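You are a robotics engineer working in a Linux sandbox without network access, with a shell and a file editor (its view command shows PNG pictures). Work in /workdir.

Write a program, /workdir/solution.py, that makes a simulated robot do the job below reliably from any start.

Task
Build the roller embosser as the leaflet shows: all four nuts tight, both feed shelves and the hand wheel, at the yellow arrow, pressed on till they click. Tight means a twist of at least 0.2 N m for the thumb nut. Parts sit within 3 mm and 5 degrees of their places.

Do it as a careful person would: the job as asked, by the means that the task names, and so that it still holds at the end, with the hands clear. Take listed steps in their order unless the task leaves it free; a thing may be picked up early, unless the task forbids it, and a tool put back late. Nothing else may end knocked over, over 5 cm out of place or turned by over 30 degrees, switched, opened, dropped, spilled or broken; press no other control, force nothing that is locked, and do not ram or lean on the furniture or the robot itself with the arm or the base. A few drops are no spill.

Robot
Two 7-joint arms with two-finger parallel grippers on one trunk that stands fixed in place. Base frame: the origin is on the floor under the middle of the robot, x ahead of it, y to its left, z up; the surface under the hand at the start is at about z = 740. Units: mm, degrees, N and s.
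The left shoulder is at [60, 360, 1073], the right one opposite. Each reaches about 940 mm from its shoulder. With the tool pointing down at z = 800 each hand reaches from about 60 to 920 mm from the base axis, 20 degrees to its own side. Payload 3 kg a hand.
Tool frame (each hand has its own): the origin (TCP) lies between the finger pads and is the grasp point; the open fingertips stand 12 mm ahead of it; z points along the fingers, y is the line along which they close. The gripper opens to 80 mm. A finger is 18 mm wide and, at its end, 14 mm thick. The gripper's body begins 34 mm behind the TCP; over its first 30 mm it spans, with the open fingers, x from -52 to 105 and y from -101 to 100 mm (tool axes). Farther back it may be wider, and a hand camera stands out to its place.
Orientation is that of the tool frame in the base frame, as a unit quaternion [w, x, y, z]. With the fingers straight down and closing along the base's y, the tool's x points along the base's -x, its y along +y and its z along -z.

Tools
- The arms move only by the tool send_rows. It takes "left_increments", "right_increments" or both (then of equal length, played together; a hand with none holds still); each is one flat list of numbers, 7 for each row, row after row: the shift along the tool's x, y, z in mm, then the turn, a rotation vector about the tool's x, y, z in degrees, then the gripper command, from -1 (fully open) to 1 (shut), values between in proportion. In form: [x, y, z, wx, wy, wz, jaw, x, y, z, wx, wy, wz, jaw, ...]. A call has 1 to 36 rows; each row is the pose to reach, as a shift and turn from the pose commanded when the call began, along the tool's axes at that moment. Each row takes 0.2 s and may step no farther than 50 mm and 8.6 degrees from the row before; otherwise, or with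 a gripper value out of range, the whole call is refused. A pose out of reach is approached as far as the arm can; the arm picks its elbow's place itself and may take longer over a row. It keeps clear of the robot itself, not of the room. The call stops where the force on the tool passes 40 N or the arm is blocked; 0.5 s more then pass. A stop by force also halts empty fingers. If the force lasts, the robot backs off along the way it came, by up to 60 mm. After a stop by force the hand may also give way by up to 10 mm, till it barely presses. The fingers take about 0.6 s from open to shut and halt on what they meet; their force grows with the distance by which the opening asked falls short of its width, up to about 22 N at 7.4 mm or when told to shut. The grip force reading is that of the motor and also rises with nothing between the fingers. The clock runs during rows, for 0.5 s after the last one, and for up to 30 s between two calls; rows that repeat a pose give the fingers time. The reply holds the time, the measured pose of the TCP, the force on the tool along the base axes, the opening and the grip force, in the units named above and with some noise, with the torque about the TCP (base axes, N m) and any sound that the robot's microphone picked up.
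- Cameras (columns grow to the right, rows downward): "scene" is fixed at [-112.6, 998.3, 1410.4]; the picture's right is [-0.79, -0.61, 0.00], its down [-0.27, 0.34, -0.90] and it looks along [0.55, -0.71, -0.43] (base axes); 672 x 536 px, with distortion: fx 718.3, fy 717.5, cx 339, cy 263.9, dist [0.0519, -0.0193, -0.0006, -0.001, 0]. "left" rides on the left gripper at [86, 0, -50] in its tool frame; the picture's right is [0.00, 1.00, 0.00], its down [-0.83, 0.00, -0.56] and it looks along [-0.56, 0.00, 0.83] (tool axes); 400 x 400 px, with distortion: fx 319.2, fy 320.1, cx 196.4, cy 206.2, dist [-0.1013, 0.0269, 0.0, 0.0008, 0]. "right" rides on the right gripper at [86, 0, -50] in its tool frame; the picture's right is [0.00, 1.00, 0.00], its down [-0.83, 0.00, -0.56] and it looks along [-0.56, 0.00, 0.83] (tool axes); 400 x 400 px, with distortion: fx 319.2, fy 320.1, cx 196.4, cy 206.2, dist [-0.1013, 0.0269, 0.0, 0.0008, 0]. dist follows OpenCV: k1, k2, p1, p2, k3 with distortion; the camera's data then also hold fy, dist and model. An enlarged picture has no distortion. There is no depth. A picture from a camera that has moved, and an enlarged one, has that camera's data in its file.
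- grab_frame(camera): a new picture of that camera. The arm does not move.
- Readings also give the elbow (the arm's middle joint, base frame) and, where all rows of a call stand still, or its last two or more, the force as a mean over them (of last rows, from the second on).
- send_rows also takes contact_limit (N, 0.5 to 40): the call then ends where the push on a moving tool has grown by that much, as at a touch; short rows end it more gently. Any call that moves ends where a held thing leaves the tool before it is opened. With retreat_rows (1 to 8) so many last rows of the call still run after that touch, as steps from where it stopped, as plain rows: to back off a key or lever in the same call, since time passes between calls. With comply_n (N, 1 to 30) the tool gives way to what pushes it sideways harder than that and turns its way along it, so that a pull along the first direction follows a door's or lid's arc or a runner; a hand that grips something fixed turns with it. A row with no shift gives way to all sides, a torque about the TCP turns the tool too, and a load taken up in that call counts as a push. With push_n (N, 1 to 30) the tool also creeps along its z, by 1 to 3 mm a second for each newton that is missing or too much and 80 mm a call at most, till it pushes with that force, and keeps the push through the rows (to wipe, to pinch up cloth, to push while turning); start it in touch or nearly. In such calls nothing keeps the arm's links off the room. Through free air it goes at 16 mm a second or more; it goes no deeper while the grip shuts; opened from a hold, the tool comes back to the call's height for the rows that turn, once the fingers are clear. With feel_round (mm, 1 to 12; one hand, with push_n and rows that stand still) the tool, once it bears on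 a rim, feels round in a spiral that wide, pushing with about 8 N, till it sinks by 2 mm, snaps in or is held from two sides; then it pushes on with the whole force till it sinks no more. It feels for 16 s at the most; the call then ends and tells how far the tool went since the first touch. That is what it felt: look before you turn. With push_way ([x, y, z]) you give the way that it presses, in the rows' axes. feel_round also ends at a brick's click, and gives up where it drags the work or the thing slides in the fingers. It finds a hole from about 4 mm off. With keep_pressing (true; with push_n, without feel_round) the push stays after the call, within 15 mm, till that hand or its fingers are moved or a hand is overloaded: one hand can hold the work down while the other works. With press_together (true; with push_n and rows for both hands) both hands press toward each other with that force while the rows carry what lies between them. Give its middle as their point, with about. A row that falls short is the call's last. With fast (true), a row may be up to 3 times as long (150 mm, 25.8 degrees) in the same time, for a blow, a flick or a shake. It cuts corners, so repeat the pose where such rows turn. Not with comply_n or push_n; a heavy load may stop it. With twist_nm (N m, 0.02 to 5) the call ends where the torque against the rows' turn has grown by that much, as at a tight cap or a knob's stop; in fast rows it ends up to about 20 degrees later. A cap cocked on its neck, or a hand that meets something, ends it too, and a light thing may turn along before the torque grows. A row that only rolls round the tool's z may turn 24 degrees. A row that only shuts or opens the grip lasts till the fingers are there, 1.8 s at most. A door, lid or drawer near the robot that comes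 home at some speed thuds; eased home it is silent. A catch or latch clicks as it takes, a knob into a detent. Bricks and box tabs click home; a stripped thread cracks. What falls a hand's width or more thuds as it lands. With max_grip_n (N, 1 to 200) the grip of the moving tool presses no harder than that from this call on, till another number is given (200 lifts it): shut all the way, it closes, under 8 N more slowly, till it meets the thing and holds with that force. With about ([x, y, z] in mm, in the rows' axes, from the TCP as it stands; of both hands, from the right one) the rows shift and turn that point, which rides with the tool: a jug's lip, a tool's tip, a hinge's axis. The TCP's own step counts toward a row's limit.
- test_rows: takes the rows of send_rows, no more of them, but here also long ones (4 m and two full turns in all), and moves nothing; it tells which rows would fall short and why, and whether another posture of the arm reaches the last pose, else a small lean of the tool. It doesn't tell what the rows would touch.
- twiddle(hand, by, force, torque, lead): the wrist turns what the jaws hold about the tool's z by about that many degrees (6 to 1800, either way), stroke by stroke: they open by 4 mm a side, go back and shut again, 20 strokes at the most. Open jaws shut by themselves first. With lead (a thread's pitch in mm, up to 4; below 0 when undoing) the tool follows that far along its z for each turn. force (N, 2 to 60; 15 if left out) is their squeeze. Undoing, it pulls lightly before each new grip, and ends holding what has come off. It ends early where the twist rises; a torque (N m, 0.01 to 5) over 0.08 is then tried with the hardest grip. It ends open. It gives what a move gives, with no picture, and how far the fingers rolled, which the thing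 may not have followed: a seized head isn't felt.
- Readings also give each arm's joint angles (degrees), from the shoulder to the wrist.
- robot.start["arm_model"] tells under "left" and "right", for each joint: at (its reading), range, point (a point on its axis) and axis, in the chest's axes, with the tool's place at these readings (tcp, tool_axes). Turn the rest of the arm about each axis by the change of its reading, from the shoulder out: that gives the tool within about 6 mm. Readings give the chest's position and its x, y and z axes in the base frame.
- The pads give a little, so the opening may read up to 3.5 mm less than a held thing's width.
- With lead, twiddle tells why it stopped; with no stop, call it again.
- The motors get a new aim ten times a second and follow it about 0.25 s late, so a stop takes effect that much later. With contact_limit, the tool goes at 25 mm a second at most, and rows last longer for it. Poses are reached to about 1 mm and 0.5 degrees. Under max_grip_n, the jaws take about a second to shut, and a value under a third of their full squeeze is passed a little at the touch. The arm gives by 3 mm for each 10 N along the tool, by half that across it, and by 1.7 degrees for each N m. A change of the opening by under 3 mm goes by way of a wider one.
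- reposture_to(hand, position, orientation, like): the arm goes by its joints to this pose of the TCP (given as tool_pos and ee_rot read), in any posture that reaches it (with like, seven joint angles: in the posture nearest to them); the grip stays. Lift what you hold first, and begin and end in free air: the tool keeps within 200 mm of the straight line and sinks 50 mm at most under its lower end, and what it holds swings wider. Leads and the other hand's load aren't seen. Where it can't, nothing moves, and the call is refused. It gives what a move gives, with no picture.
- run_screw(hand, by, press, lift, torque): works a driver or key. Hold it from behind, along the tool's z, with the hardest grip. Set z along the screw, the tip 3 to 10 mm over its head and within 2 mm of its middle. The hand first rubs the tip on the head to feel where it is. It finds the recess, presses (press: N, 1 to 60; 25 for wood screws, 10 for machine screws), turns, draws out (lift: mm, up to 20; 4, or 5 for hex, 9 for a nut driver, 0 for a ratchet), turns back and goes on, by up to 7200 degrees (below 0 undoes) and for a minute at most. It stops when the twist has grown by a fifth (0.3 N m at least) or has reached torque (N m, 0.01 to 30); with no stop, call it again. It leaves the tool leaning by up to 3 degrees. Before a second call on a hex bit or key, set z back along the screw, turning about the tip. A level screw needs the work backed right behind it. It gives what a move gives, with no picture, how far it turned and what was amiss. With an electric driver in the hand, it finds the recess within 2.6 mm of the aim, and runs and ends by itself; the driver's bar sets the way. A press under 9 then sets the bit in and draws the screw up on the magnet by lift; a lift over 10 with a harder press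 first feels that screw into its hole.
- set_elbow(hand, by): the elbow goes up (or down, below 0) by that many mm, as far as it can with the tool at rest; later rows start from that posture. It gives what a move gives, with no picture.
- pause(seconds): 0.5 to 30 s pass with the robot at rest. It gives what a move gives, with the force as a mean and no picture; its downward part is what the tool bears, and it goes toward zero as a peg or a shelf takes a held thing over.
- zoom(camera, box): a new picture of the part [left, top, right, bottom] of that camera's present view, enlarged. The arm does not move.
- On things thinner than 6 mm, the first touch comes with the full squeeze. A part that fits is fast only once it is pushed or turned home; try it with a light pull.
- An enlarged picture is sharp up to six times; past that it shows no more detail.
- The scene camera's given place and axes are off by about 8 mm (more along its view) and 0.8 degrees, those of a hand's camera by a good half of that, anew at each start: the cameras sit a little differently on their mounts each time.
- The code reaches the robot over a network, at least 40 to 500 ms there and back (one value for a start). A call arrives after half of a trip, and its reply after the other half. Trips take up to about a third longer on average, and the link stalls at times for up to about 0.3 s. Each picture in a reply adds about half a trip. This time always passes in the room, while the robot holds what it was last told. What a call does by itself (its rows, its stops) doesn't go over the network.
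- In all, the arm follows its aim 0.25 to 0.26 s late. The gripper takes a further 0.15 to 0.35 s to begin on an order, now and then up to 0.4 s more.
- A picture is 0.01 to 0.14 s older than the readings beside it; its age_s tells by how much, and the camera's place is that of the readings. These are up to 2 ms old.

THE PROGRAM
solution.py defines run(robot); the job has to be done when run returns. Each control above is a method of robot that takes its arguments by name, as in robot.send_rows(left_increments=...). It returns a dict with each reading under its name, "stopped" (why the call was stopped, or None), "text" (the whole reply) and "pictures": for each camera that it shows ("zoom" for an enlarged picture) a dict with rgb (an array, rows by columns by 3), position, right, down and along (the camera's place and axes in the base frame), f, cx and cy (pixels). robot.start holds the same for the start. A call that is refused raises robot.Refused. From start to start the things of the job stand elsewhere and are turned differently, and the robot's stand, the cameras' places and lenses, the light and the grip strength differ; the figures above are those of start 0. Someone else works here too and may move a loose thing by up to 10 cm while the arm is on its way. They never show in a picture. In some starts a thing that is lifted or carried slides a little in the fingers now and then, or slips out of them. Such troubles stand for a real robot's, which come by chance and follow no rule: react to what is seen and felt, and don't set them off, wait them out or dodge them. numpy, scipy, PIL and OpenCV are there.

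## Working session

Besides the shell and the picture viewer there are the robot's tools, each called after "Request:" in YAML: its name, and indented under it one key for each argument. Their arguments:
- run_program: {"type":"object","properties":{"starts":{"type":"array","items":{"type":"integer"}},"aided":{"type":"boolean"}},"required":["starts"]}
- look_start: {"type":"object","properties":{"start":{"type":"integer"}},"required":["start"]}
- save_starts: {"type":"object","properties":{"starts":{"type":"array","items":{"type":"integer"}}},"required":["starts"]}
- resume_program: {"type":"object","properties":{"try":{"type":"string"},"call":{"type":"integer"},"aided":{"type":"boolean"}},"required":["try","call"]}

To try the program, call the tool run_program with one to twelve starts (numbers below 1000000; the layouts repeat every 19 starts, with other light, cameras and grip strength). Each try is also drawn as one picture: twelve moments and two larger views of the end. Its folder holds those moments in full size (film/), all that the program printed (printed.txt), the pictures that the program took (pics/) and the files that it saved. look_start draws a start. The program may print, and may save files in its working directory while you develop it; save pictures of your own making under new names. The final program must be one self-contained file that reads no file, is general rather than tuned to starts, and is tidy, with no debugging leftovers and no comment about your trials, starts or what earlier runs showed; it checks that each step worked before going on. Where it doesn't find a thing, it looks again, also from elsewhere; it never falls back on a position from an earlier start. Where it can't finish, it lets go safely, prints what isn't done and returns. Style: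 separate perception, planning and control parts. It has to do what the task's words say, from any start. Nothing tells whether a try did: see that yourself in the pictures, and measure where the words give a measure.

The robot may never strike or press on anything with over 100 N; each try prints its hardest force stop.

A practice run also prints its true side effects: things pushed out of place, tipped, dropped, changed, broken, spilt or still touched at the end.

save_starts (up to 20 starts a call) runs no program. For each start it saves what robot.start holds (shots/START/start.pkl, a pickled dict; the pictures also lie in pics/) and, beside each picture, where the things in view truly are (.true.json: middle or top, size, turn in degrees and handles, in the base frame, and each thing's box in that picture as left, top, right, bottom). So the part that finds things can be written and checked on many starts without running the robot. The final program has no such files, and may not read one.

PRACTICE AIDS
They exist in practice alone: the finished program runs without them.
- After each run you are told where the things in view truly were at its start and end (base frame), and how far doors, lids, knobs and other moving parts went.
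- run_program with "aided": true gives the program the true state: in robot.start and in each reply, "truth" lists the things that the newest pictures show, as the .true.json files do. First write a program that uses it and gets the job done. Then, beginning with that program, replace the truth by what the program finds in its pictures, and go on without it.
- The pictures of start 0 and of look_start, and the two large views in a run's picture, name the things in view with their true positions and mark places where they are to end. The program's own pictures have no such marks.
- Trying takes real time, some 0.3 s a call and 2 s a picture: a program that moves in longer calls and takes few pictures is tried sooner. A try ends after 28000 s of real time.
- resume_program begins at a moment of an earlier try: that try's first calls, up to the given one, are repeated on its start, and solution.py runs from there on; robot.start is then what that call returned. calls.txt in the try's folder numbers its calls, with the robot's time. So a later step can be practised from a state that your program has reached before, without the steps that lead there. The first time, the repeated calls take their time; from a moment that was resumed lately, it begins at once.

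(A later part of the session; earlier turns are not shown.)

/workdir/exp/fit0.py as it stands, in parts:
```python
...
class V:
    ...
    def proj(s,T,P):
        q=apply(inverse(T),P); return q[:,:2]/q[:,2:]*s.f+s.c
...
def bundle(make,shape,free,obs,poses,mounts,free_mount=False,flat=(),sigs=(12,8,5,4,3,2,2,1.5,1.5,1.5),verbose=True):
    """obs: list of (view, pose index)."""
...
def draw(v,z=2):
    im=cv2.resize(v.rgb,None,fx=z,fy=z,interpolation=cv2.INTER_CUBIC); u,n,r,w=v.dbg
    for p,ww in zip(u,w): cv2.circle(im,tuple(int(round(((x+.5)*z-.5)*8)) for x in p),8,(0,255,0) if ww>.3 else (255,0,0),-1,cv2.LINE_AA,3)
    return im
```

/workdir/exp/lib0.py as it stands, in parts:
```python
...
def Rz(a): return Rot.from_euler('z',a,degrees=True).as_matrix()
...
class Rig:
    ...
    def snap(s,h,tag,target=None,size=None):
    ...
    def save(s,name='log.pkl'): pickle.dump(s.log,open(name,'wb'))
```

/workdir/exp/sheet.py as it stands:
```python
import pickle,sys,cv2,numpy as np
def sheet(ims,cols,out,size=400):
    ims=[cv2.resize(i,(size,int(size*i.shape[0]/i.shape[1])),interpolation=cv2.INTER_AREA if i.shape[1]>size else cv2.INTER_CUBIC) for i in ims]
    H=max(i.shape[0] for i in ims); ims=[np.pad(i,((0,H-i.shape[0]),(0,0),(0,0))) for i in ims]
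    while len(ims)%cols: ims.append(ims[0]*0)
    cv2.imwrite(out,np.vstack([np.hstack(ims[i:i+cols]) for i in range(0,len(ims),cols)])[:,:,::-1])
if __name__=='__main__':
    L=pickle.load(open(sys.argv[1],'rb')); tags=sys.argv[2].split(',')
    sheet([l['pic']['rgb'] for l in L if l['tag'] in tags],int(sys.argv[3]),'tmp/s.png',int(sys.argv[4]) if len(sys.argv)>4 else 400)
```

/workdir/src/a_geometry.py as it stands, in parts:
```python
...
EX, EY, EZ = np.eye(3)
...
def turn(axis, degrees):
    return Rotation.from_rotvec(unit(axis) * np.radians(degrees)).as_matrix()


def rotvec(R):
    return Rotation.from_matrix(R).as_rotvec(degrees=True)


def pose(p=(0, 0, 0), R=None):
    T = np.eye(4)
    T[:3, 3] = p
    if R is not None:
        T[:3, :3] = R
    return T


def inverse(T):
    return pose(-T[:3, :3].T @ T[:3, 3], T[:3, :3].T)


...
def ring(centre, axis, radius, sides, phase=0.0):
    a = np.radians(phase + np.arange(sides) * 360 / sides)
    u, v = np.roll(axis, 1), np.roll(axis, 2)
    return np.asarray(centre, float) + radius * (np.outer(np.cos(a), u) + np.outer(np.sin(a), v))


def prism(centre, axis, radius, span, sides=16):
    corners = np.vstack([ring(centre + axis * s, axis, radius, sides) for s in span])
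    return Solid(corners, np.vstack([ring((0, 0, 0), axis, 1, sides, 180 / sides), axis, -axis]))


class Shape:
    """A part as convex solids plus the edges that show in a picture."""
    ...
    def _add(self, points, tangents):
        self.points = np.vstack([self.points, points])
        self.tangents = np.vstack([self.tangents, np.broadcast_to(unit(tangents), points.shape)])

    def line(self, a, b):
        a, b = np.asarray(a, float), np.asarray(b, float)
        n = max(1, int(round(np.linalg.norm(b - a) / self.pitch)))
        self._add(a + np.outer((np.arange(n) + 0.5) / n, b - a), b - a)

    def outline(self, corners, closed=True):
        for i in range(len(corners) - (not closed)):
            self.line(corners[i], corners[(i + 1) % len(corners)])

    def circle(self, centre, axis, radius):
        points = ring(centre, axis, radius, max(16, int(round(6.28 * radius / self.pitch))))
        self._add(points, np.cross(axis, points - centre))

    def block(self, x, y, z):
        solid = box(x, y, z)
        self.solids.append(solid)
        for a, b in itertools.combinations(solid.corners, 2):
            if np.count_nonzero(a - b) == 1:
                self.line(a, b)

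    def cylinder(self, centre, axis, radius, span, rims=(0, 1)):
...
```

View /workdir/tmp/s.png

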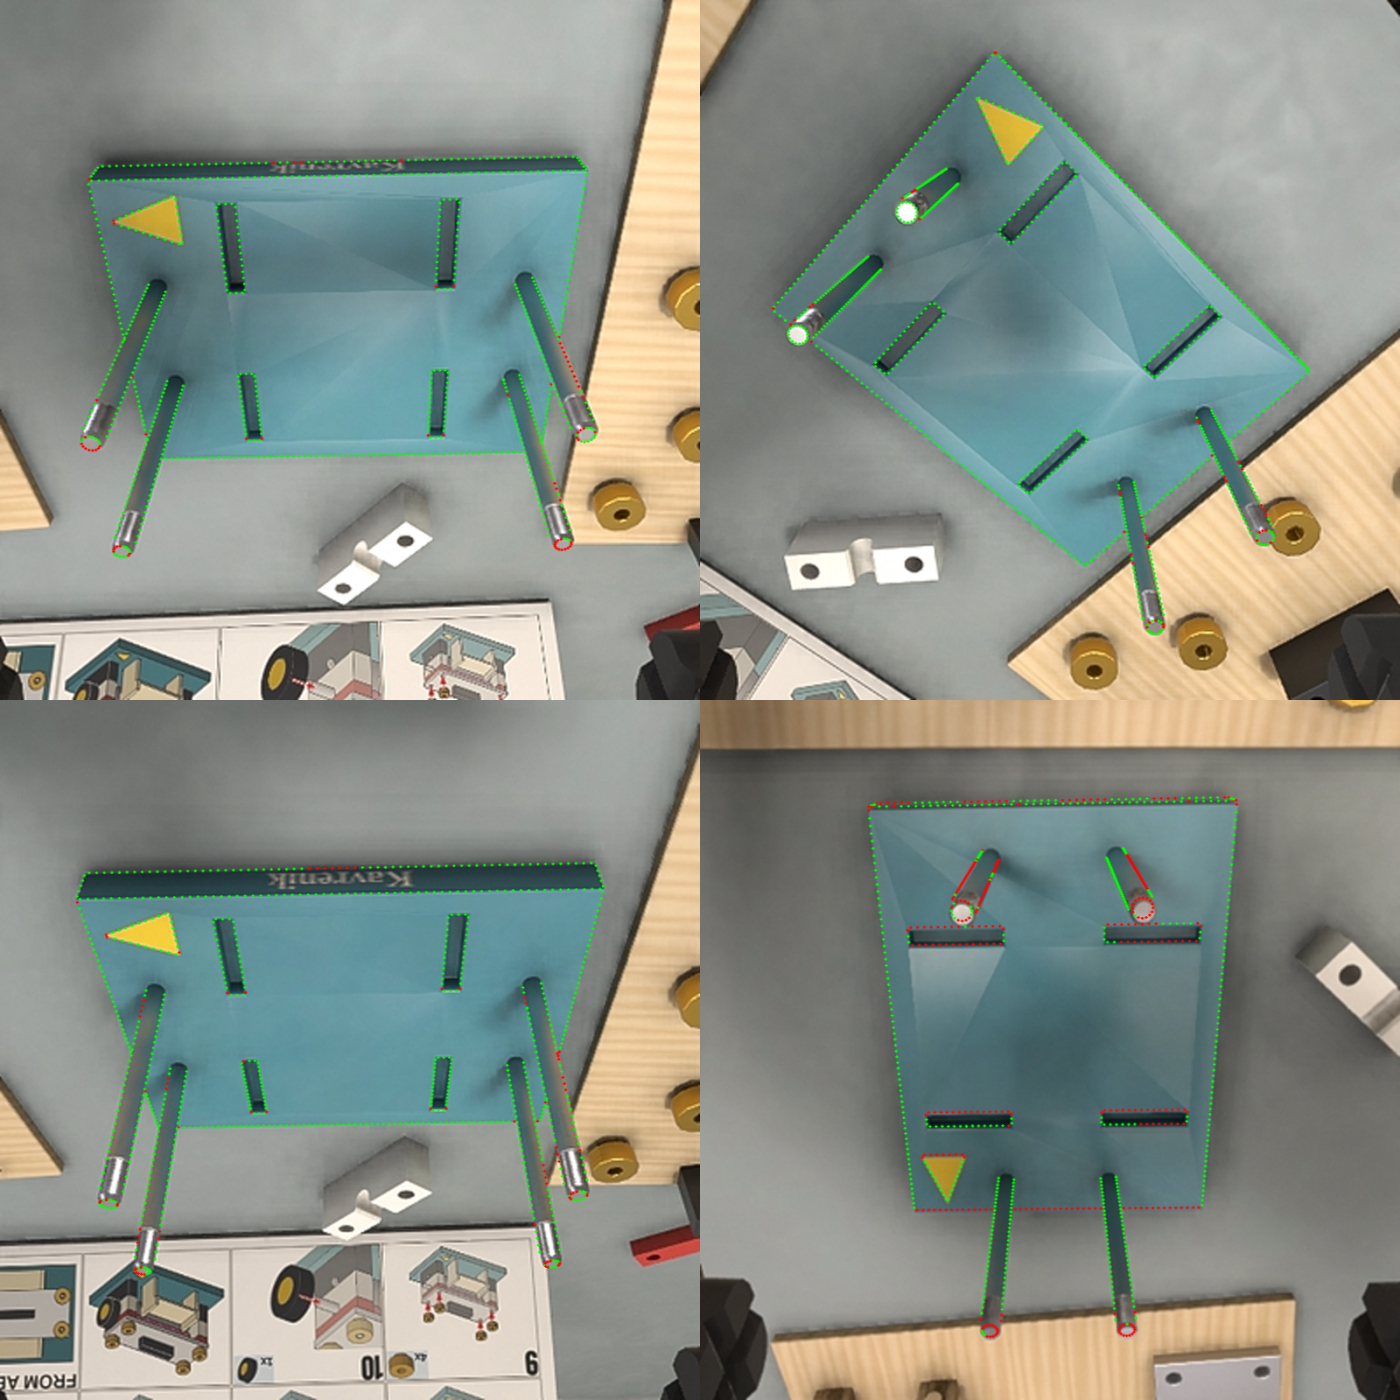

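```bash
cd /workdir/exp; cat > m_chk.py <<'E'
from fit0 import *
L=pickle.load(open('/workdir/runs/005_start8/log.pkl','rb'))
for l in L[:30]:
    if l['tag']!='base': continue
    h=l['hand']; v=V(l['pic']); q=l['read'][h+'_ee_rot']; R=Rotation.from_quat([*q[1:],q[0]]).as_matrix()
    Tt=pose(l['read'][h+'_tool_pos'],R); m=inverse(Tt)@v.T0
    print(h,m[:3,3].round(2),rotvec(m[:3,:3]).round(2),l['pic']['age_s'],l['read'][h+'_joint angles'],l['read'][h+'_wrist_force'])
E
python3 m_chk.py
cat > m_parts.py <<'E'
from fit0 import *
L=pickle.load(open('/workdir/runs/005_start8/log.pkl','rb')); M=pickle.load(open('/workdir/tmp/M8.pkl','rb'))
def views(tag): return [V(l['pic'],l['hand']) for l in L if l['tag']==tag]
def truth(n):
    out=[]
    for l in L:
        if l['tag']==n:
            v=V(l['pic']); c=min((t for t in l['truth'] if n in t['name']),key=lambda t:np.linalg.norm(v.proj(v.T0,np.array([t['centre']]))-200))
            out.append(c)
    return out
def blk(p):
    s=Shape(1.5); w,l,h=p['w']/2,p['l']/2,p['h']/2
    s.block((-w,w),(-l,l),(-h,h))
    for b in(1,-1): s.circle(np.array((0,b*p['py'],h)),EZ,p['r'])
    if p['n']:
        for a in(1,-1):
            for b in(1,-1): s.line((a*w,b*p['n'],h-2),(a*w,b*p['n'],h-5.1))
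            an=np.radians(np.arange(-80,81,20)); s._add(np.c_[np.full(9,a*w),p['n']*np.sin(an),h-p['d']+p['n']-p['n']*np.cos(an)],np.c_[0*an,np.cos(an),np.sin(an)])
    return s
ims=[]
for n,h in(('black',36),('white',30),('red',12)):
    vs=views(n); T=truth(n); X=[pose(T[i]['centre'],turn(EZ,T[i]['yaw'])) for i in(0,3)]
    sh=dict(w=20,l=74,h=h,py=26,r=5,n=5.5 if n!='red' else 0,d=10); obs=[(v,i//3) for i,v in enumerate(vs)]
    print(n,[(T[i]['centre'],T[i]['yaw']) for i in (0,3)])
    bundle(blk,sh,[],obs,X,M,verbose=False); bundle(blk,sh,[k for k in sh if n!='red' or k not in 'nd'],obs,X,M,sigs=(5,4,3,3,2,2)); ims.append(draw(vs[1]))
def shelf(p):
    s=Shape(2.0)
    s.block((-p['x'],p['x']),(p['y0'],p['y1']),(p['z0'],p['z1']))
    for a in(1,-1):
        s.block(sorted((a*p['rx0'],a*p['x'])),(p['y0'],p['y1']),(p['z1'],33))
        s.block(sorted((a*p['lx0'],a*p['lx1'])),(p['ly0'],p['ly1']),(-33,p['z0']))
    return s
vs=views('cream'); T=truth('cream'); X=[pose(T[i]['centre'],turn(EZ,T[i]['yaw'])) for i in(0,3)]; print([(T[i]['centre'],T[i]['yaw']) for i in (0,3)])
sh=dict(x=49,y0=-25,y1=25,z0=17,z1=21,rx0=43,lx0=43,lx1=49,ly0=-20,ly1=20); obs=[(v,i//3) for i,v in enumerate(vs)]
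bundle(shelf,sh,[],obs,X,M,verbose=False,sigs=(6,4,3,2)); bundle(shelf,sh,list(sh),obs,X,M,sigs=(5,4,3,3,2,2)); ims+=[draw(v) for v in vs]
sheet(ims,3,'/workdir/tmp/s.png',600)
E
python3 m_parts.py
```

```text
right [ 85.7   0.7 -50.2] [-26.84 -26.69  87.09] 0.029 [25.2, 8.0, 16.6, 119.8, -3.0, 52.6, 43.5] [0.6, 0.1, -0.1]
right [ 84.71   0.56 -50.13] [-26.65 -26.79  87.15] 0.039 [20.8, 45.1, 14.8, 58.9, 5.9, 102.0, 33.4] [0.0, 0.2, 1.9]
right [ 85.85  -0.17 -50.4 ] [-26.83 -26.79  87.18] 0.023 [19.3, 24.3, 19.3, 93.9, -9.8, 78.6, -3.9] [0.5, -0.4, -0.3]
right [ 85.7   -0.69 -50.12] [-26.82 -26.77  87.19] 0.03 [12.7, 19.2, 23.0, 103.7, -17.2, 65.1, -46.7] [0.4, 0.2, -0.4]
right [ 86.13   0.78 -50.24] [-26.79 -26.81  86.91] 0.014 [24.9, 21.0, 11.3, 100.5, 12.3, 62.0, 74.7] [-1.1, 0.0, 0.1]
right [ 85.85   0.14 -50.03] [-26.67 -26.76  87.1 ] 0.031 [32.4, -1.6, 15.6, 138.6, -19.1, 34.1, 63.0] [-0.1, 0.1, -0.9]
right [ 85.63   0.18 -49.82] [-26.77 -26.85  87.15] 0.045 [26.3, 15.5, 11.2, 95.0, 6.0, 81.8, 35.9] [0.0, 0.2, 0.7]
left [ 86.1   -0.53 -49.7 ] [-26.7  -26.81  87.11] 0.017 [17.0, 5.0, 22.2, 124.0, -2.4, 51.4, 40.6] [-0.3, -0.3, 0.0]
left [ 86.05  -1.1  -49.94] [-26.73 -26.72  87.06] 0.025 [15.6, 42.2, 19.3, 64.8, 3.0, 100.3, 32.5] [0.8, 0.3, -1.2]
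left [ 85.62  -0.49 -50.37] [-26.75 -26.83  87.04] 0.042 [12.6, 21.8, 24.2, 98.5, -11.4, 77.0, -4.2] [0.8, 0.4, 0.4]
left [ 85.79  -0.27 -50.1 ] [-26.85 -26.8   87.1 ] 0.039 [5.9, 17.5, 27.8, 106.9, -18.0, 64.5, -48.4] [0.6, 0.2, -0.2]
left [ 86.33  -0.48 -49.76] [-26.72 -26.76  87.18] 0.04 [18.5, 18.6, 15.9, 104.3, 10.9, 61.1, 73.5] [-0.1, -0.3, -0.1]
left [ 85.99  -1.   -50.05] [-26.65 -26.61  87.08] 0.034 [24.6, -5.5, 21.1, 143.2, -16.3, 32.1, 58.6] [-0.8, 0.0, 0.7]
left [ 86.28  -0.74 -49.69] [-26.73 -26.88  87.09] 0.024 [20.7, 13.0, 14.8, 98.6, 5.2, 81.3, 34.1] [0.1, 0.3, -0.3]
black [([595.0, 249.0, 766.0], 79.0), ([720.0, 247.0, 766.0], 13.0)]
rms [1.14 0.9  0.98 0.7  0.83 1.11] w [0.34 0.48 0.31 0.54 0.51 0.37]
{'w': 19.63, 'l': 73.69, 'h': 36.53, 'py': 26.07, 'r': 4.87, 'n': 5.42, 'd': 10.12}
[594.77 249.73 765.14] [ 0.09 -0.65 79.06]
[720.02 247.45 765.4 ] [ 0.45  0.14 13.  ]
white [([681.0, 452.0, 755.0], 120.0), ([730.0, 29.0, 755.0], 49.0)]
rms [0.7  0.9  0.53 0.46 0.83 0.66] w [0.61 0.36 0.68 0.77 0.4  0.56]
{'w': 19.9, 'l': 73.66, 'h': 29.75, 'py': 25.88, 'r': 4.79, 'n': 5.29, 'd': 10.6}
[681.07 451.85 755.93] [  0.35   0.18 119.67]
[730.83  29.19 754.42] [-0.24  0.06 49.05]
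red [([839.0, 331.0, 746.0], 80.0), ([815.0, 246.0, 746.0], 35.0)]
rms [0.29 0.69 0.77 0.52 0.43 0.83] w [0.86 0.59 0.53 0.75 0.59 0.53]
{'w': 19.81, 'l': 73.96, 'h': 11.62, 'py': 26.07, 'r': 4.8}
[839.59 331.27 745.62] [ 0.42 -0.14 79.94]
[816.57 245.4  744.42] [ 0.04 -0.37 34.98]
[([447.0, 386.0, 773.0], 28.0), ([583.0, 347.0, 781.0], 171.0)]
rms [0.5  0.78 0.75 0.65 0.67 0.83] w [0.72 0.53 0.55 0.61 0.55 0.45]
{'x': 48.76, 'y0': -24.68, 'y1': 24.96, 'z0': 17.72, 'z1': 20.77, 'rx0': 43.11, 'lx0': 43.41, 'lx1': 48.86, 'ly0': -19.68, 'ly1': 19.19}
[447.25 385.84 772.23] [ 0.46  0.09 28.19]
[582.88 347.37 780.  ] [  0.    -0.37 171.01]
```

View /workdir/tmp/s.png

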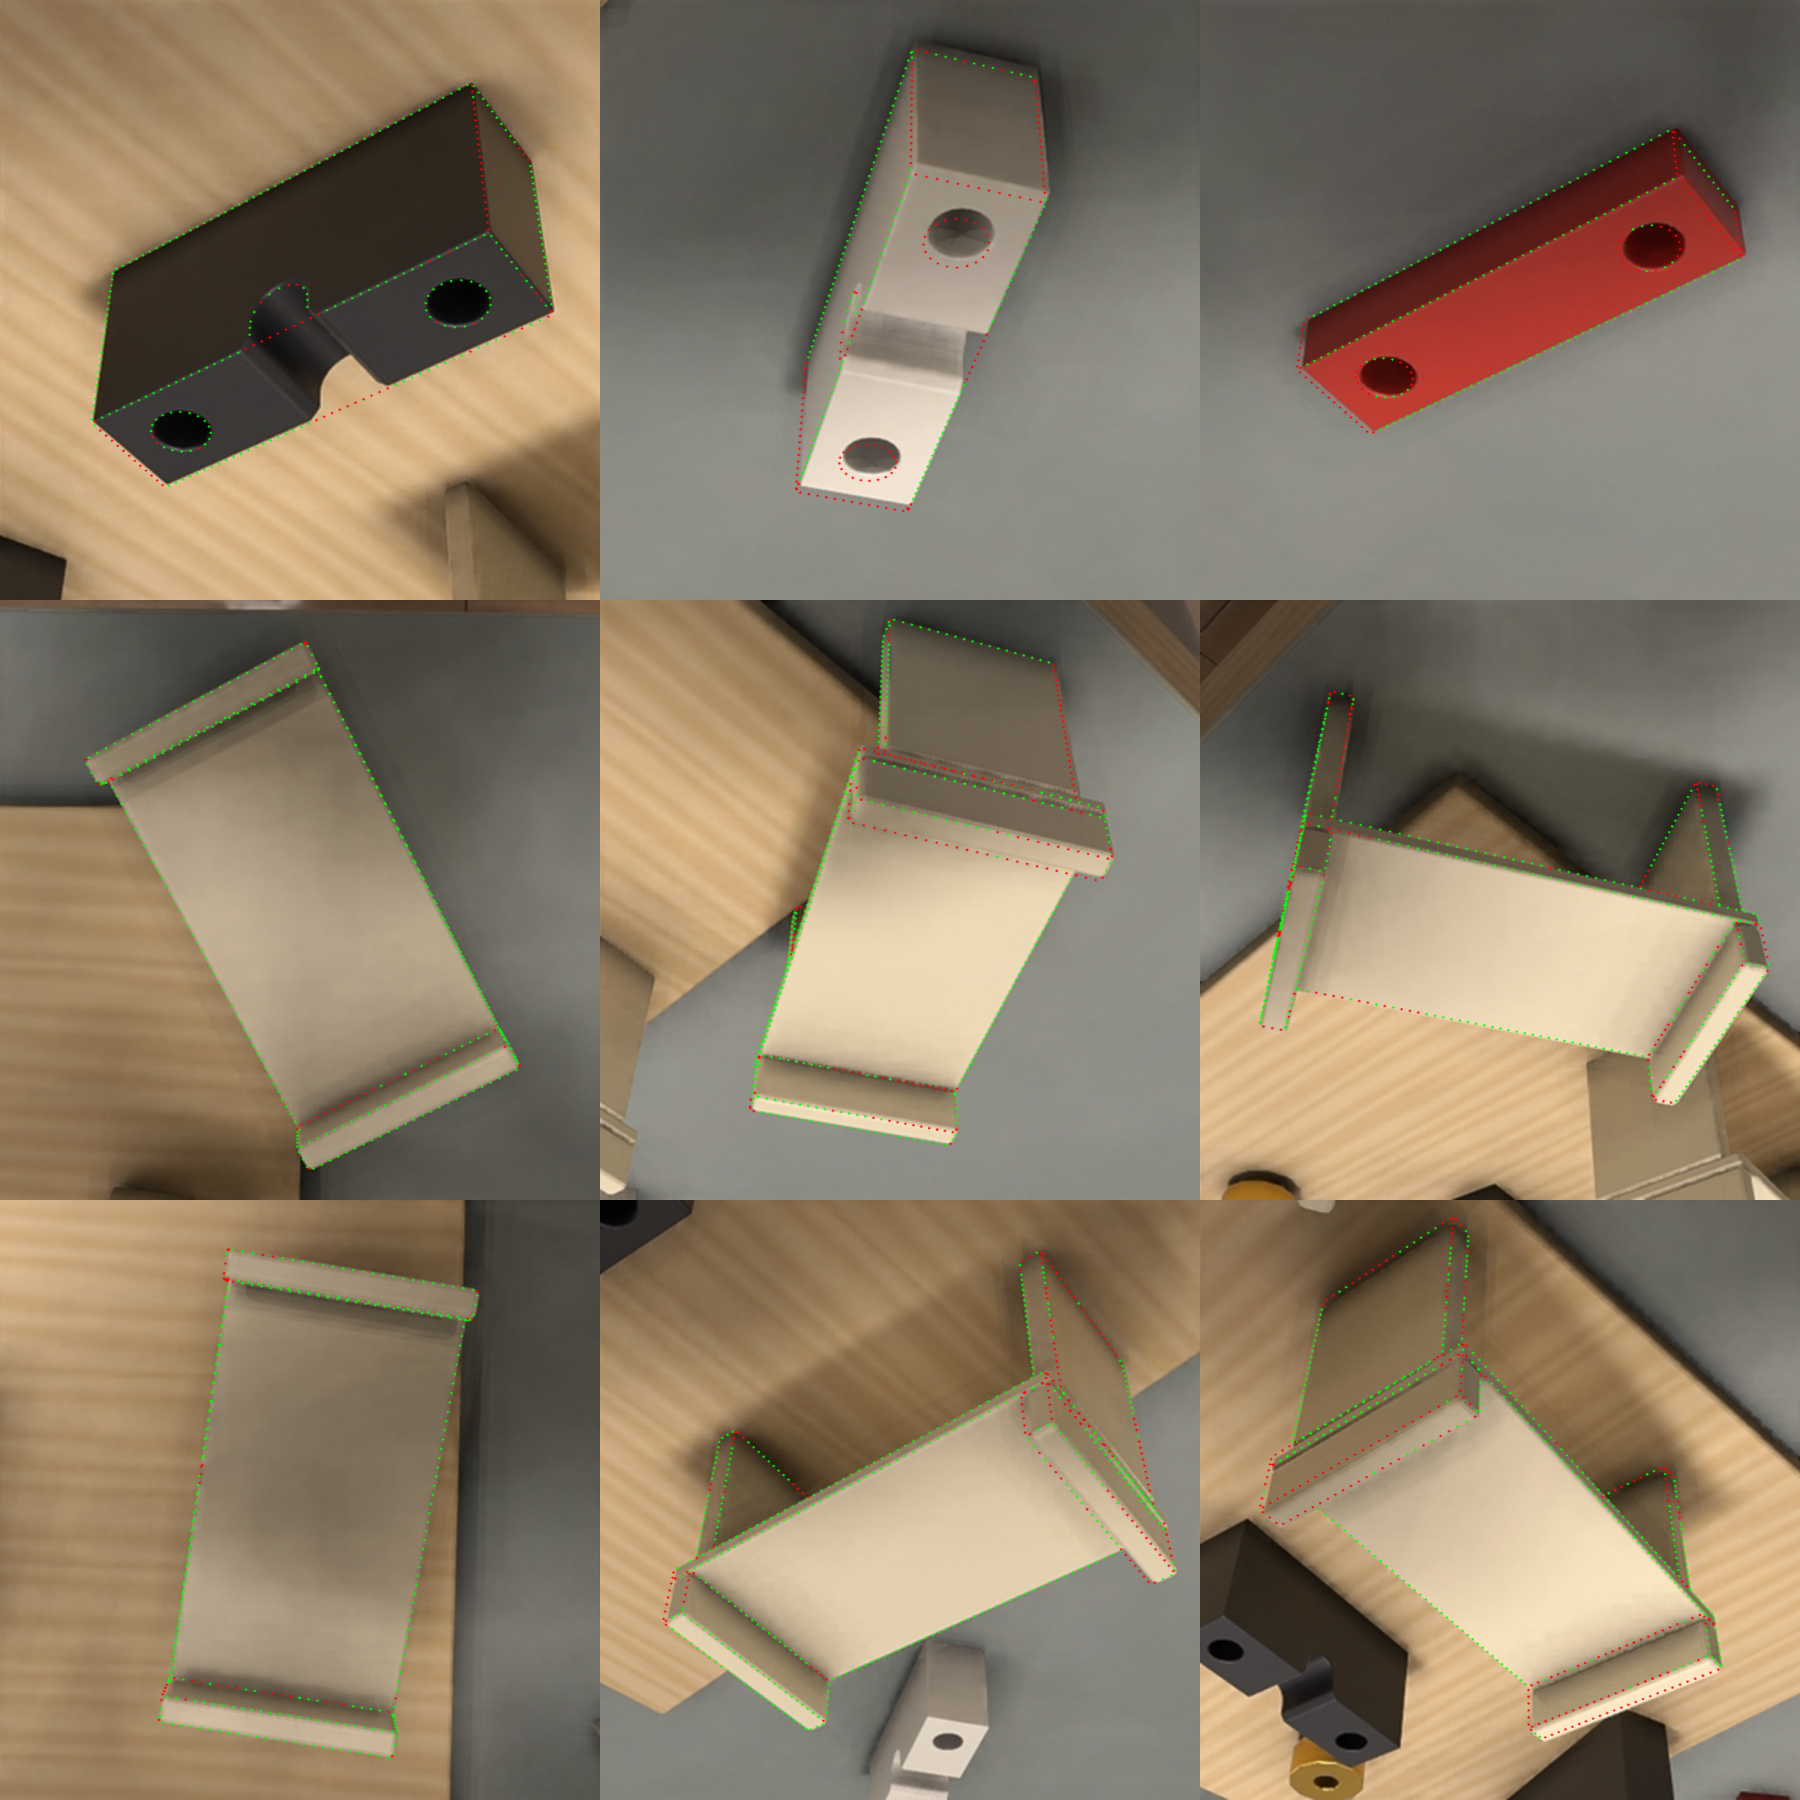

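```bash
cd /workdir/exp; cat > m_parts2.py <<'E'
from fit0 import *
L=pickle.load(open('/workdir/runs/005_start8/log.pkl','rb')); M=pickle.load(open('/workdir/tmp/M8.pkl','rb'))
def views(tag): return [V(l['pic'],l['hand']) for l in L if l['tag']==tag]
ims=[]; O=np.zeros(3)
def roller(p):
    s=Shape(2.0); s.cylinder(O,EX,p['R'],(-p['b'],p['b'])); s.cylinder(O,EX,p['r'],(p['b'],p['e1']),rims=(1,)); s.cylinder(O,EX,p['r'],(p['e0'],-p['b']),rims=(0,)); return s
for n,c,e1 in(('grey',(459,-311,767),91.5),('pink',(524,-304,767),113.5)):
    vs=views(n); X=[pose(c,turn(EZ,-84))]; sh=dict(R=15,r=5,b=68,e0=-91.5,e1=e1); obs=[(v,0) for v in vs]
    bundle(roller,sh,[],obs,X,M,verbose=False,flat=(0,)); bundle(roller,sh,list(sh),obs,X,M,sigs=(5,4,3,3,2,2),flat=(0,)); ims.append(draw(vs[1]))
def bridge(p):
    s=Shape(2.0); s.block((-92,92),(-37,37),(-14,p['z'])); s.block((-p['hx'],p['hx']),(-p['hy'],p['hy']),(p['z'],p['hz']))
    for a in(1,-1):
        for b in(1,-1): s.circle(np.array((a*p['px'],b*p['py'],p['z'])),EZ,p['r'])
    return s
vs=views('bridge'); X=[pose((690,-285,762),turn(EZ,-84))]; sh=dict(z=-8,hx=35,hy=7,hz=14,px=80,py=26,r=5); obs=[(v,0) for v in vs]
bundle(bridge,sh,[],obs,X,M,verbose=False); bundle(bridge,sh,list(sh),obs,X,M,sigs=(5,4,3,3,2,2)); ims.append(draw(vs[1]))
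def wheel(p):
    s=Shape(1.5); s.cylinder(O,EX,p['R'],(-p['t'],p['t'])); s.circle(EX*(p['t']+p['cz']),EX,p['c']); s.circle(-EX*p['t'],EX,p['b']); return s
vs=views('wheel'); X=[pose((602,-295,774),turn(EZ,-84))]; sh=dict(R=26,t=8.5,c=13,b=5,cz=.3); obs=[(v,0) for v in vs]
bundle(wheel,sh,[],obs,X,M,sigs=(40,30,20,20,12,12,8,5),flat=(0,)); bundle(wheel,sh,list(sh),obs,X,M,sigs=(8,5,4,3,3,2,2)); ims+=[draw(v) for v in vs]
def nut(p):
    s=Shape(1.0); s.solids.append(prism(O,EZ,p['R'],(p['z'],8),12)); a=ring(EZ*8,EZ,p['R'],12); b=ring(EZ*p['z'],EZ,p['R'],12); s.outline(a); s.outline(b)
    for u,w in zip(a,b): s.line(u,w)
    s.circle(EZ*8,EZ,p['r']); return s
vs=views('thumb')[:3]; X=[pose((698,162,756),turn(EZ,112))]; sh=dict(R=13,z=-4,r=4); obs=[(v,0) for v in vs]
bundle(nut,sh,[],obs,X,M,sigs=(20,12,8,5),flat=(0,)); bundle(nut,sh,list(sh),obs,X,M,sigs=(8,5,4,3,3,2,2)); ims+=[draw(v) for v in vs[:2]]
sheet(ims,4,'/workdir/tmp/s.png',450)
E
python3 m_parts2.py
```

```text
rms [0.59 0.63 0.6 ] w [0.63 0.65 0.62]
{'R': 14.92, 'r': 4.94, 'b': 67.7, 'e0': -91.79, 'e1': 91.11}
[ 459.31 -310.83  766.13] [  0.     0.   -83.58]
rms [0.61 0.59 0.67] w [0.63 0.65 0.57]
{'R': 15.01, 'r': 5.07, 'b': 68.14, 'e0': -91.43, 'e1': 113.39}
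[ 524.47 -303.37  765.4 ] [  0.     0.   -83.48]
rms [0.41 0.47 0.48] w [0.81 0.66 0.73]
{'z': -6.07, 'hx': 34.33, 'hy': 5.86, 'hz': 13.39, 'px': 80.22, 'py': 26.08, 'r': 4.79}
[ 691.1  -284.09  760.79] [-2.000e-02 -1.300e-01 -8.362e+01]
rms [1.73 1.95 2.12] w [0.65 0.56 0.49]
{}
[ 598.9  -294.73  775.45] [  0.     0.   -84.21]
rms [0.5  0.59 0.63] w [0.74 0.63 0.59]
{'R': 26.94, 't': 8.94, 'c': 13.96, 'b': 5.31, 'cz': 0.11}
[ 599.14 -294.57  774.44] [ 51.19 -46.24 -74.19]
rms [1.66 1.88 2.01] w [0.56 0.48 0.47]
{}
[698.06 162.38 756.33] [  0.     0.   111.84]
rms [0.64 0.93 0.71] w [0.54 0.29 0.44]
{'R': 12.95, 'z': -4.7, 'r': 4.31}
[698.17 162.54 756.67] [  0.16  -1.37 112.69]
```

View /workdir/tmp/s.png

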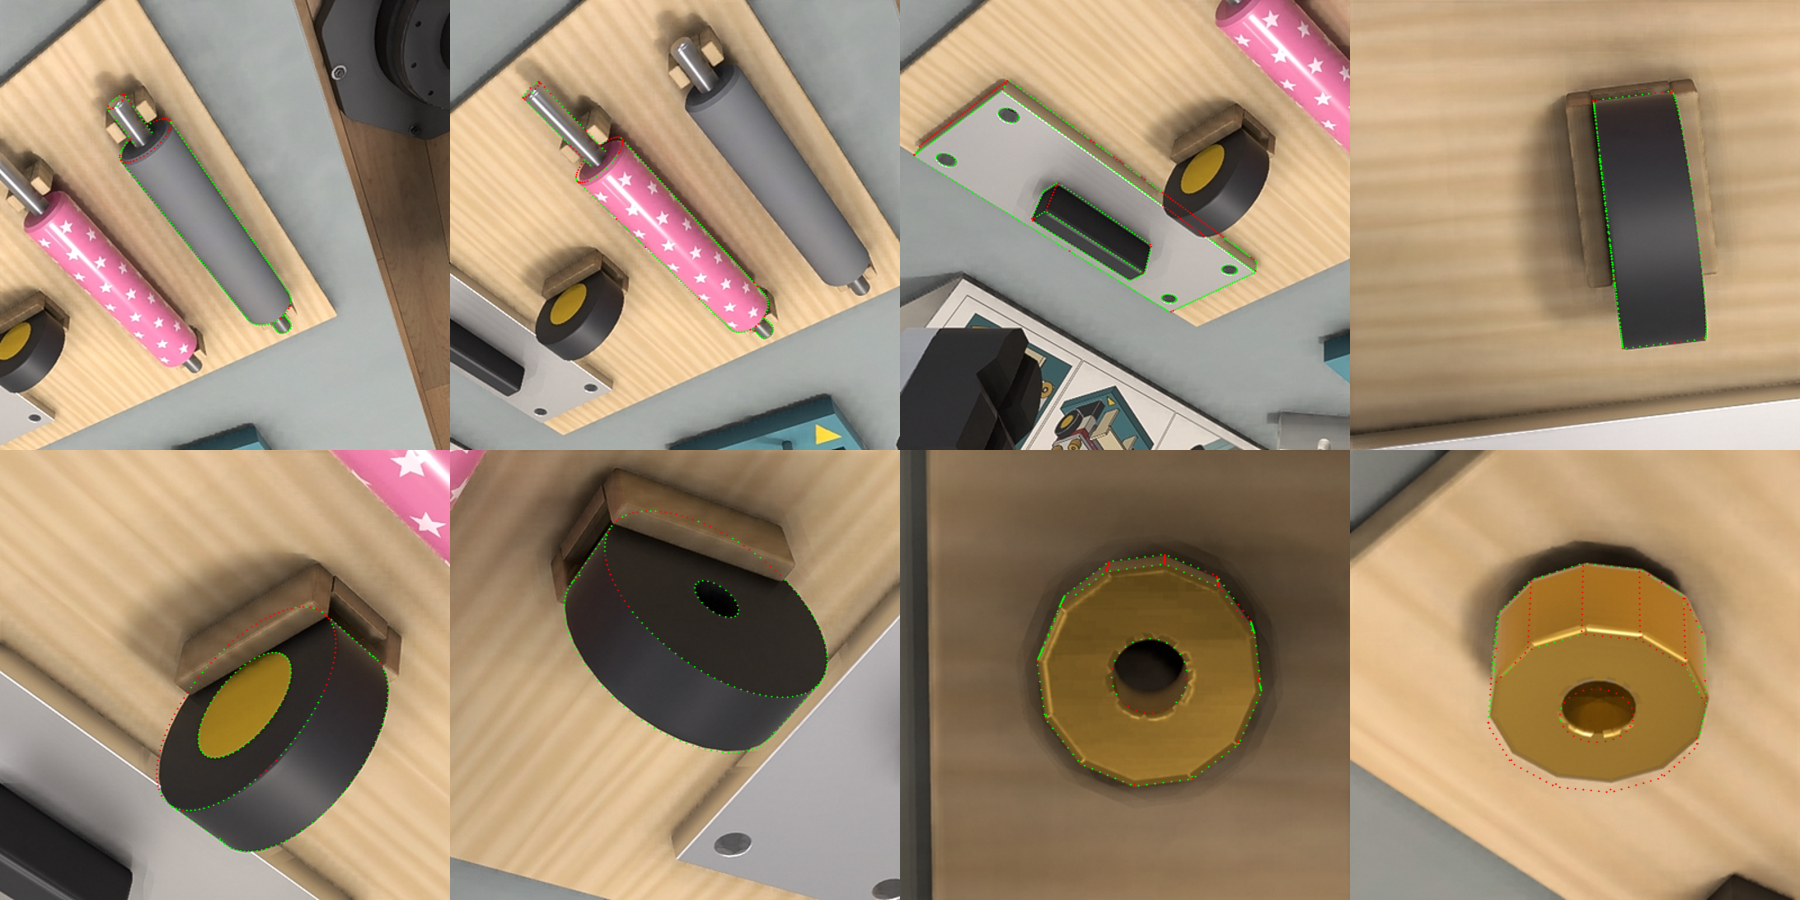

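```bash
cd /workdir
cat > exp/lib1.py <<'E'
def brief(r,h):
    return f"{h} pos {r[h+'_tool_pos']} F {r[h+'_wrist_force']} T {r[h+'_torque']} w {r[h+'_width']} g {r[h+'_grip_force']} stop {r['stopped']} " + ' | '.join(l for l in r['text'].split('\n') if not l.startswith(('left','right','chest','clock')))
class Rig2(Rig):
    def rows(s,h,rows,**kw):
        r=s.r.send_rows(**{h+'_increments':[float(x) for row in rows for x in row]},**kw); s.last=r; return r
    def go(s,h,p,R,jaw=None,step=45,settle=3,**kw):
        if jaw is not None: s.jaw[h]=jaw
        p0,R0=s.pose(h)
        d=R0.T@(np.array(p)-p0); w=Rot.from_matrix(R0.T@R).as_rotvec(degrees=True)
        n=int(max(1,np.ceil(np.linalg.norm(d)/step),np.ceil(np.linalg.norm(w)/8)))
        r=s.rows(h,[list(d*min(i,n)/n)+list(w*min(i,n)/n)+[s.jaw[h]] for i in range(1,n+1+settle)],**kw)
        p1,R1=s.pose(h)
        if r['stopped'] or np.linalg.norm(p1-p)>3: print('  GO',np.round(p,1),brief(r,h))
        return r
    def fine(s,h,p,R):
        for i in range(3):
            s.go(h,p,R); p1,R1=s.pose(h); e=np.linalg.norm(p1-p); a=np.linalg.norm(Rot.from_matrix(R1.T@R).as_rotvec(degrees=True))
            print('   fine',(p1-p).round(1),round(a,2))
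            if e<.3 and a<.25: break
    def grip(s,h,width,**kw):
        s.jaw[h]=1-width/40; r=s.rows(h,[[0]*6+[s.jaw[h]]]*3,**kw); print('  grip',brief(r,h)); return r
    def up(s,h,z):
        p,R=s.pose(h); p[2]=z; return s.go(h,p,R,settle=0)
    def pick(s,h,p,yaw,op,R=None):
        R=Rz(yaw)@D if R is None else R; p=np.array(p,float)
        s.up(h,930); s.go(h,[p[0],p[1],930],R,jaw=1-op/40); s.fine(h,p+[0,0,40],R); s.go(h,p,R,step=15,contact_limit=10); s.grip(h,0); r=s.up(h,930); print('  lifted',brief(r,h))
B=np.array([584.9,13.4,740]); RB=Rz(-89.07)
def W(*p): return B+RB@np.array(p,float)
def near(y,ref=0,per=180): return (y-ref+per/2)%per-per/2+ref
E
cat exp/lib0.py exp/lib1.py > solution.py; cat >> solution.py <<'E'
def block(g,c,yaw,h,X,z0):
    print('BLOCK',c)
    g.pick('left',[c[0],c[1],c[2]+max(h/2-8,7)],near(yaw+90),40); g.snap('left','held')
    below=min(h-8,h) if h>12 else 13
    R=Rz(near(.93))@D
    g.go('left',W(X,0,190),R); g.fine('left',W(X,0,121+below+5),R); g.snap('left','above')
    r=g.go('left',W(X,0,max(90,z0+below)),R,step=8,contact_limit=8); print('  down',brief(r,'left'))
    g.grip('left',30); g.up('left',930)
def roller(g,c,yaw,z):
    print('ROLLER',c)
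    g.pick('right',[c[0],c[1],770],yaw+180,50); g.snap('right','held'); R=Rz(-89.07+180)@D
    g.go('right',W(0,0,190),R); g.fine('right',W(0,0,z+45),R); g.snap('right','above')
    r=g.go('right',W(0,0,z),R,step=8,contact_limit=5); print('  down',brief(r,'right'))
    g.grip('right',42); g.up('right',930); g.go('right',[500,-350,1000],D)
def run(robot):
    g=Rig2(robot)
    try:
        g.go('right',[500,-350,1000],D)
        block(g,[594.8,249.5,766],79,36,80,16); block(g,[720,247.3,766],13,36,-80,16); g.go('left',[500,350,1000],D)
        roller(g,[459.3,-310.8],-83.6,47)
        block(g,[681,451.9,755],119.7,30,80,52); block(g,[730.5,29.2,755],49,30,-80,52); g.go('left',[500,350,1000],D)
        roller(g,[524.3,-303.6],-83.6,77)
        for c,yaw,Y in(([447.2,385.9,773],28.2,43),([582.9,347.3,781],171,-43)):
            print('SHELF'); y=near(yaw+90); p=np.array(c)+Rz(y)@[0,46,0]+[0,0,34]
            g.pick('left',p,y,26); g.snap('left','held'); R=Rz(.93)@D
            g.go('left',W(-46,Y,200),R); g.fine('left',W(-46,Y,16+67+5),R); g.snap('left','above')
            r=g.go('left',W(-46,Y,8+67-2),R,step=3,contact_limit=6); print('  down',brief(r,'left'))
            g.grip('left',20); g.up('left',860); g.go('left',W(0,Y*1.1,120),R,jaw=1)
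            r=g.go('left',W(0,Y*1.1,70),R,step=4,contact_limit=3); print('  touch',brief(r,'left'))
            for i in range(5):
                r=g.rows('left',[[0,0,1,0,0,0,1]]+[[0,0,2,0,0,0,1]]*3); print('  press',brief(r,'left'))
                if r['left_wrist_force'][2]>30 or r['stopped']: break
            g.up('left',930)
    finally: g.save()
E
```

```text
(no output)
```

Request:
run_program:
  starts: [8]
  aided: true

```text
start 8: the program ran to its end; ended at 261 s after 157 calls; force stops 1, the hardest at 40 N; side effects: none; picture: runs/006_start8/film.png
truly, at the start (base frame, mm): embosser base middle [585.0, 14.0, 800.0], turned -89.0 degrees; black foot block middle [595.0, 249.0, 766.0], turned 79.0 degrees; white bearing block middle [681.0, 452.0, 755.0], turned 120.0 degrees; red pressure block middle [839.0, 331.0, 746.0], turned 80.0 degrees; black foot block middle [720.0, 247.0, 766.0], turned 13.0 degrees; white bearing block middle [730.0, 29.0, 755.0], turned 49.0 degrees; red pressure block middle [815.0, 246.0, 746.0], turned 35.0 degrees; grey rubber roller middle [459.0, -311.0, 767.0], turned -174.0 degrees; pink star roller middle [525.0, -315.0, 767.0], turned -174.0 degrees; bridge plate middle [690.0, -285.0, 762.0], turned -84.0 degrees; cream feed shelf middle [447.0, 386.0, 773.0], turned 28.0 degrees; cream feed shelf middle [583.0, 347.0, 781.0], turned 171.0 degrees; thumb nut middle [698.0, 162.0, 756.0], turned 112.0 degrees; thumb nut middle [648.0, 194.0, 756.0], turned -97.0 degrees; thumb nut middle [568.0, 172.0, 756.0], turned -87.0 degrees; thumb nut middle [504.0, 204.0, 756.0], turned 150.0 degrees
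truly, at the end (base frame, mm): embosser base middle [585.0, 14.0, 800.0], turned -89.0 degrees; black foot block middle [594.0, 247.0, 766.0], turned 78.0 degrees; white bearing block middle [586.0, -67.0, 793.0], turned 91.0 degrees; red pressure block middle [839.0, 331.0, 746.0], turned 80.0 degrees; black foot block middle [682.0, 292.0, 766.0], turned 16.0 degrees; white bearing block middle [583.0, 93.0, 793.0], turned 91.0 degrees; red pressure block middle [815.0, 246.0, 746.0], turned 35.0 degrees; grey rubber roller middle [583.0, 12.0, 773.0], turned -179.0 degrees; pink star roller middle [585.0, 2.0, 803.0], turned -179.0 degrees; bridge plate middle [690.0, -285.0, 762.0], turned -84.0 degrees; cream feed shelf middle [628.0, 14.0, 783.0], turned 91.0 degrees; cream feed shelf middle [542.0, 13.0, 783.0], turned 91.0 degrees; thumb nut middle [698.0, 162.0, 756.0], turned 112.0 degrees; thumb nut middle [648.0, 194.0, 756.0], turned -97.0 degrees; thumb nut middle [568.0, 172.0, 756.0], turned -87.0 degrees; thumb nut middle [504.0, 204.0, 756.0], turned 150.0 degrees
 by as much as was asked; the commanded pose now lies on the row's line, as far along as the tool got
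  down left pos [541.4, 58.9, 826.6] F [0.5, 0.8, 0.7] T [0.07, -0.03, -0.03] w 5.5 g 21.3 stop stopped in row 3 (left hand): the force on the tool changed by as much as was asked; the commanded pose now lies on the row's line, as far along as the tool got stops so far: 1, the hardest at 40 N | stopped in row 3 (left hand): the force on the tool changed by as much as was asked; the commanded pose now lies on the row's line, as far along as the tool got
  grip left pos [541.3, 58.9, 826.6] F [-0.8, 0.3, -0.3] T [0.0, 0.0, 0.01] w 20.3 g 0.1 stop None stops so far: 1, the hardest at 40 N
  GO [537.6  12.6 810. ] left pos [537.3, 11.9, 822.1] F [-1.9, 0.4, 0.9] T [-0.04, -0.06, -0.07] w 0.1 g 14.9 stop stopped in row 12 (left hand): the force on the tool changed by as much as was asked; the commanded pose now lies on the row's line, as far along as the tool got stops so far: 1, the hardest at 40 N | stopped in row 12 (left hand): the force on the tool changed by as much as was asked; the commanded pose now lies on the row's line, as far along as the tool got
  touch left pos [537.3, 11.9, 822.1] F [-1.9, 0.4, 0.9] T [-0.04, -0.06, -0.07] w 0.1 g 14.9 stop stopped in row 12 (left hand): the force on the tool changed by as much as was asked; the commanded pose now lies on the row's line, as far along as the tool got stops so far: 1, the hardest at 40 N | stopped in row 12 (left hand): the force on the tool changed by as much as was asked; the commanded pose now lies on the row's line, as far along as the tool got
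  press left pos [537.0, 11.9, 820.3] F [-2.1, 0.5, 1.2] T [-0.01, -0.13, -0.03] w 0.1 g 14.9 stop None stops so far: 1, the hardest at 40 N
  press left pos [537.0, 12.0, 818.6] F [-4.8, 0.5, 4.7] T [0.08, -0.24, 0.12] w 0.1 g 15.0 stop None stops so far: 1, the hardest at 40 N
  press left pos [536.7, 12.1, 816.5] F [-4.4, 1.1, 2.8] T [0.04, -0.2, 0.14] w 0.1 g 14.5 stop None stops so far: 1, the hardest at 40 N
  press left pos [536.6, 12.3, 815.6] F [-4.9, 3.0, 5.1] T [0.1, -0.18, 0.16] w 0.1 g 15.0 stop None heard: snap | stops so far: 1, the hardest at 40 N
  press left pos [536.7, 12.3, 815.6] F [-6.1, 3.7, 9.6] T [0.14, -0.14, 0.14] w 0.1 g 14.9 stop None stops so far: 1, the hardest at 40 N
  GO [536.7  12.3 930. ] left pos [538.8, 13.1, 926.3] F [0.8, -1.1, 0.0] T [0.02, 0.02, 0.01] w 0.1 g 14.8 stop None stops so far: 1, the hardest at 40 N
```

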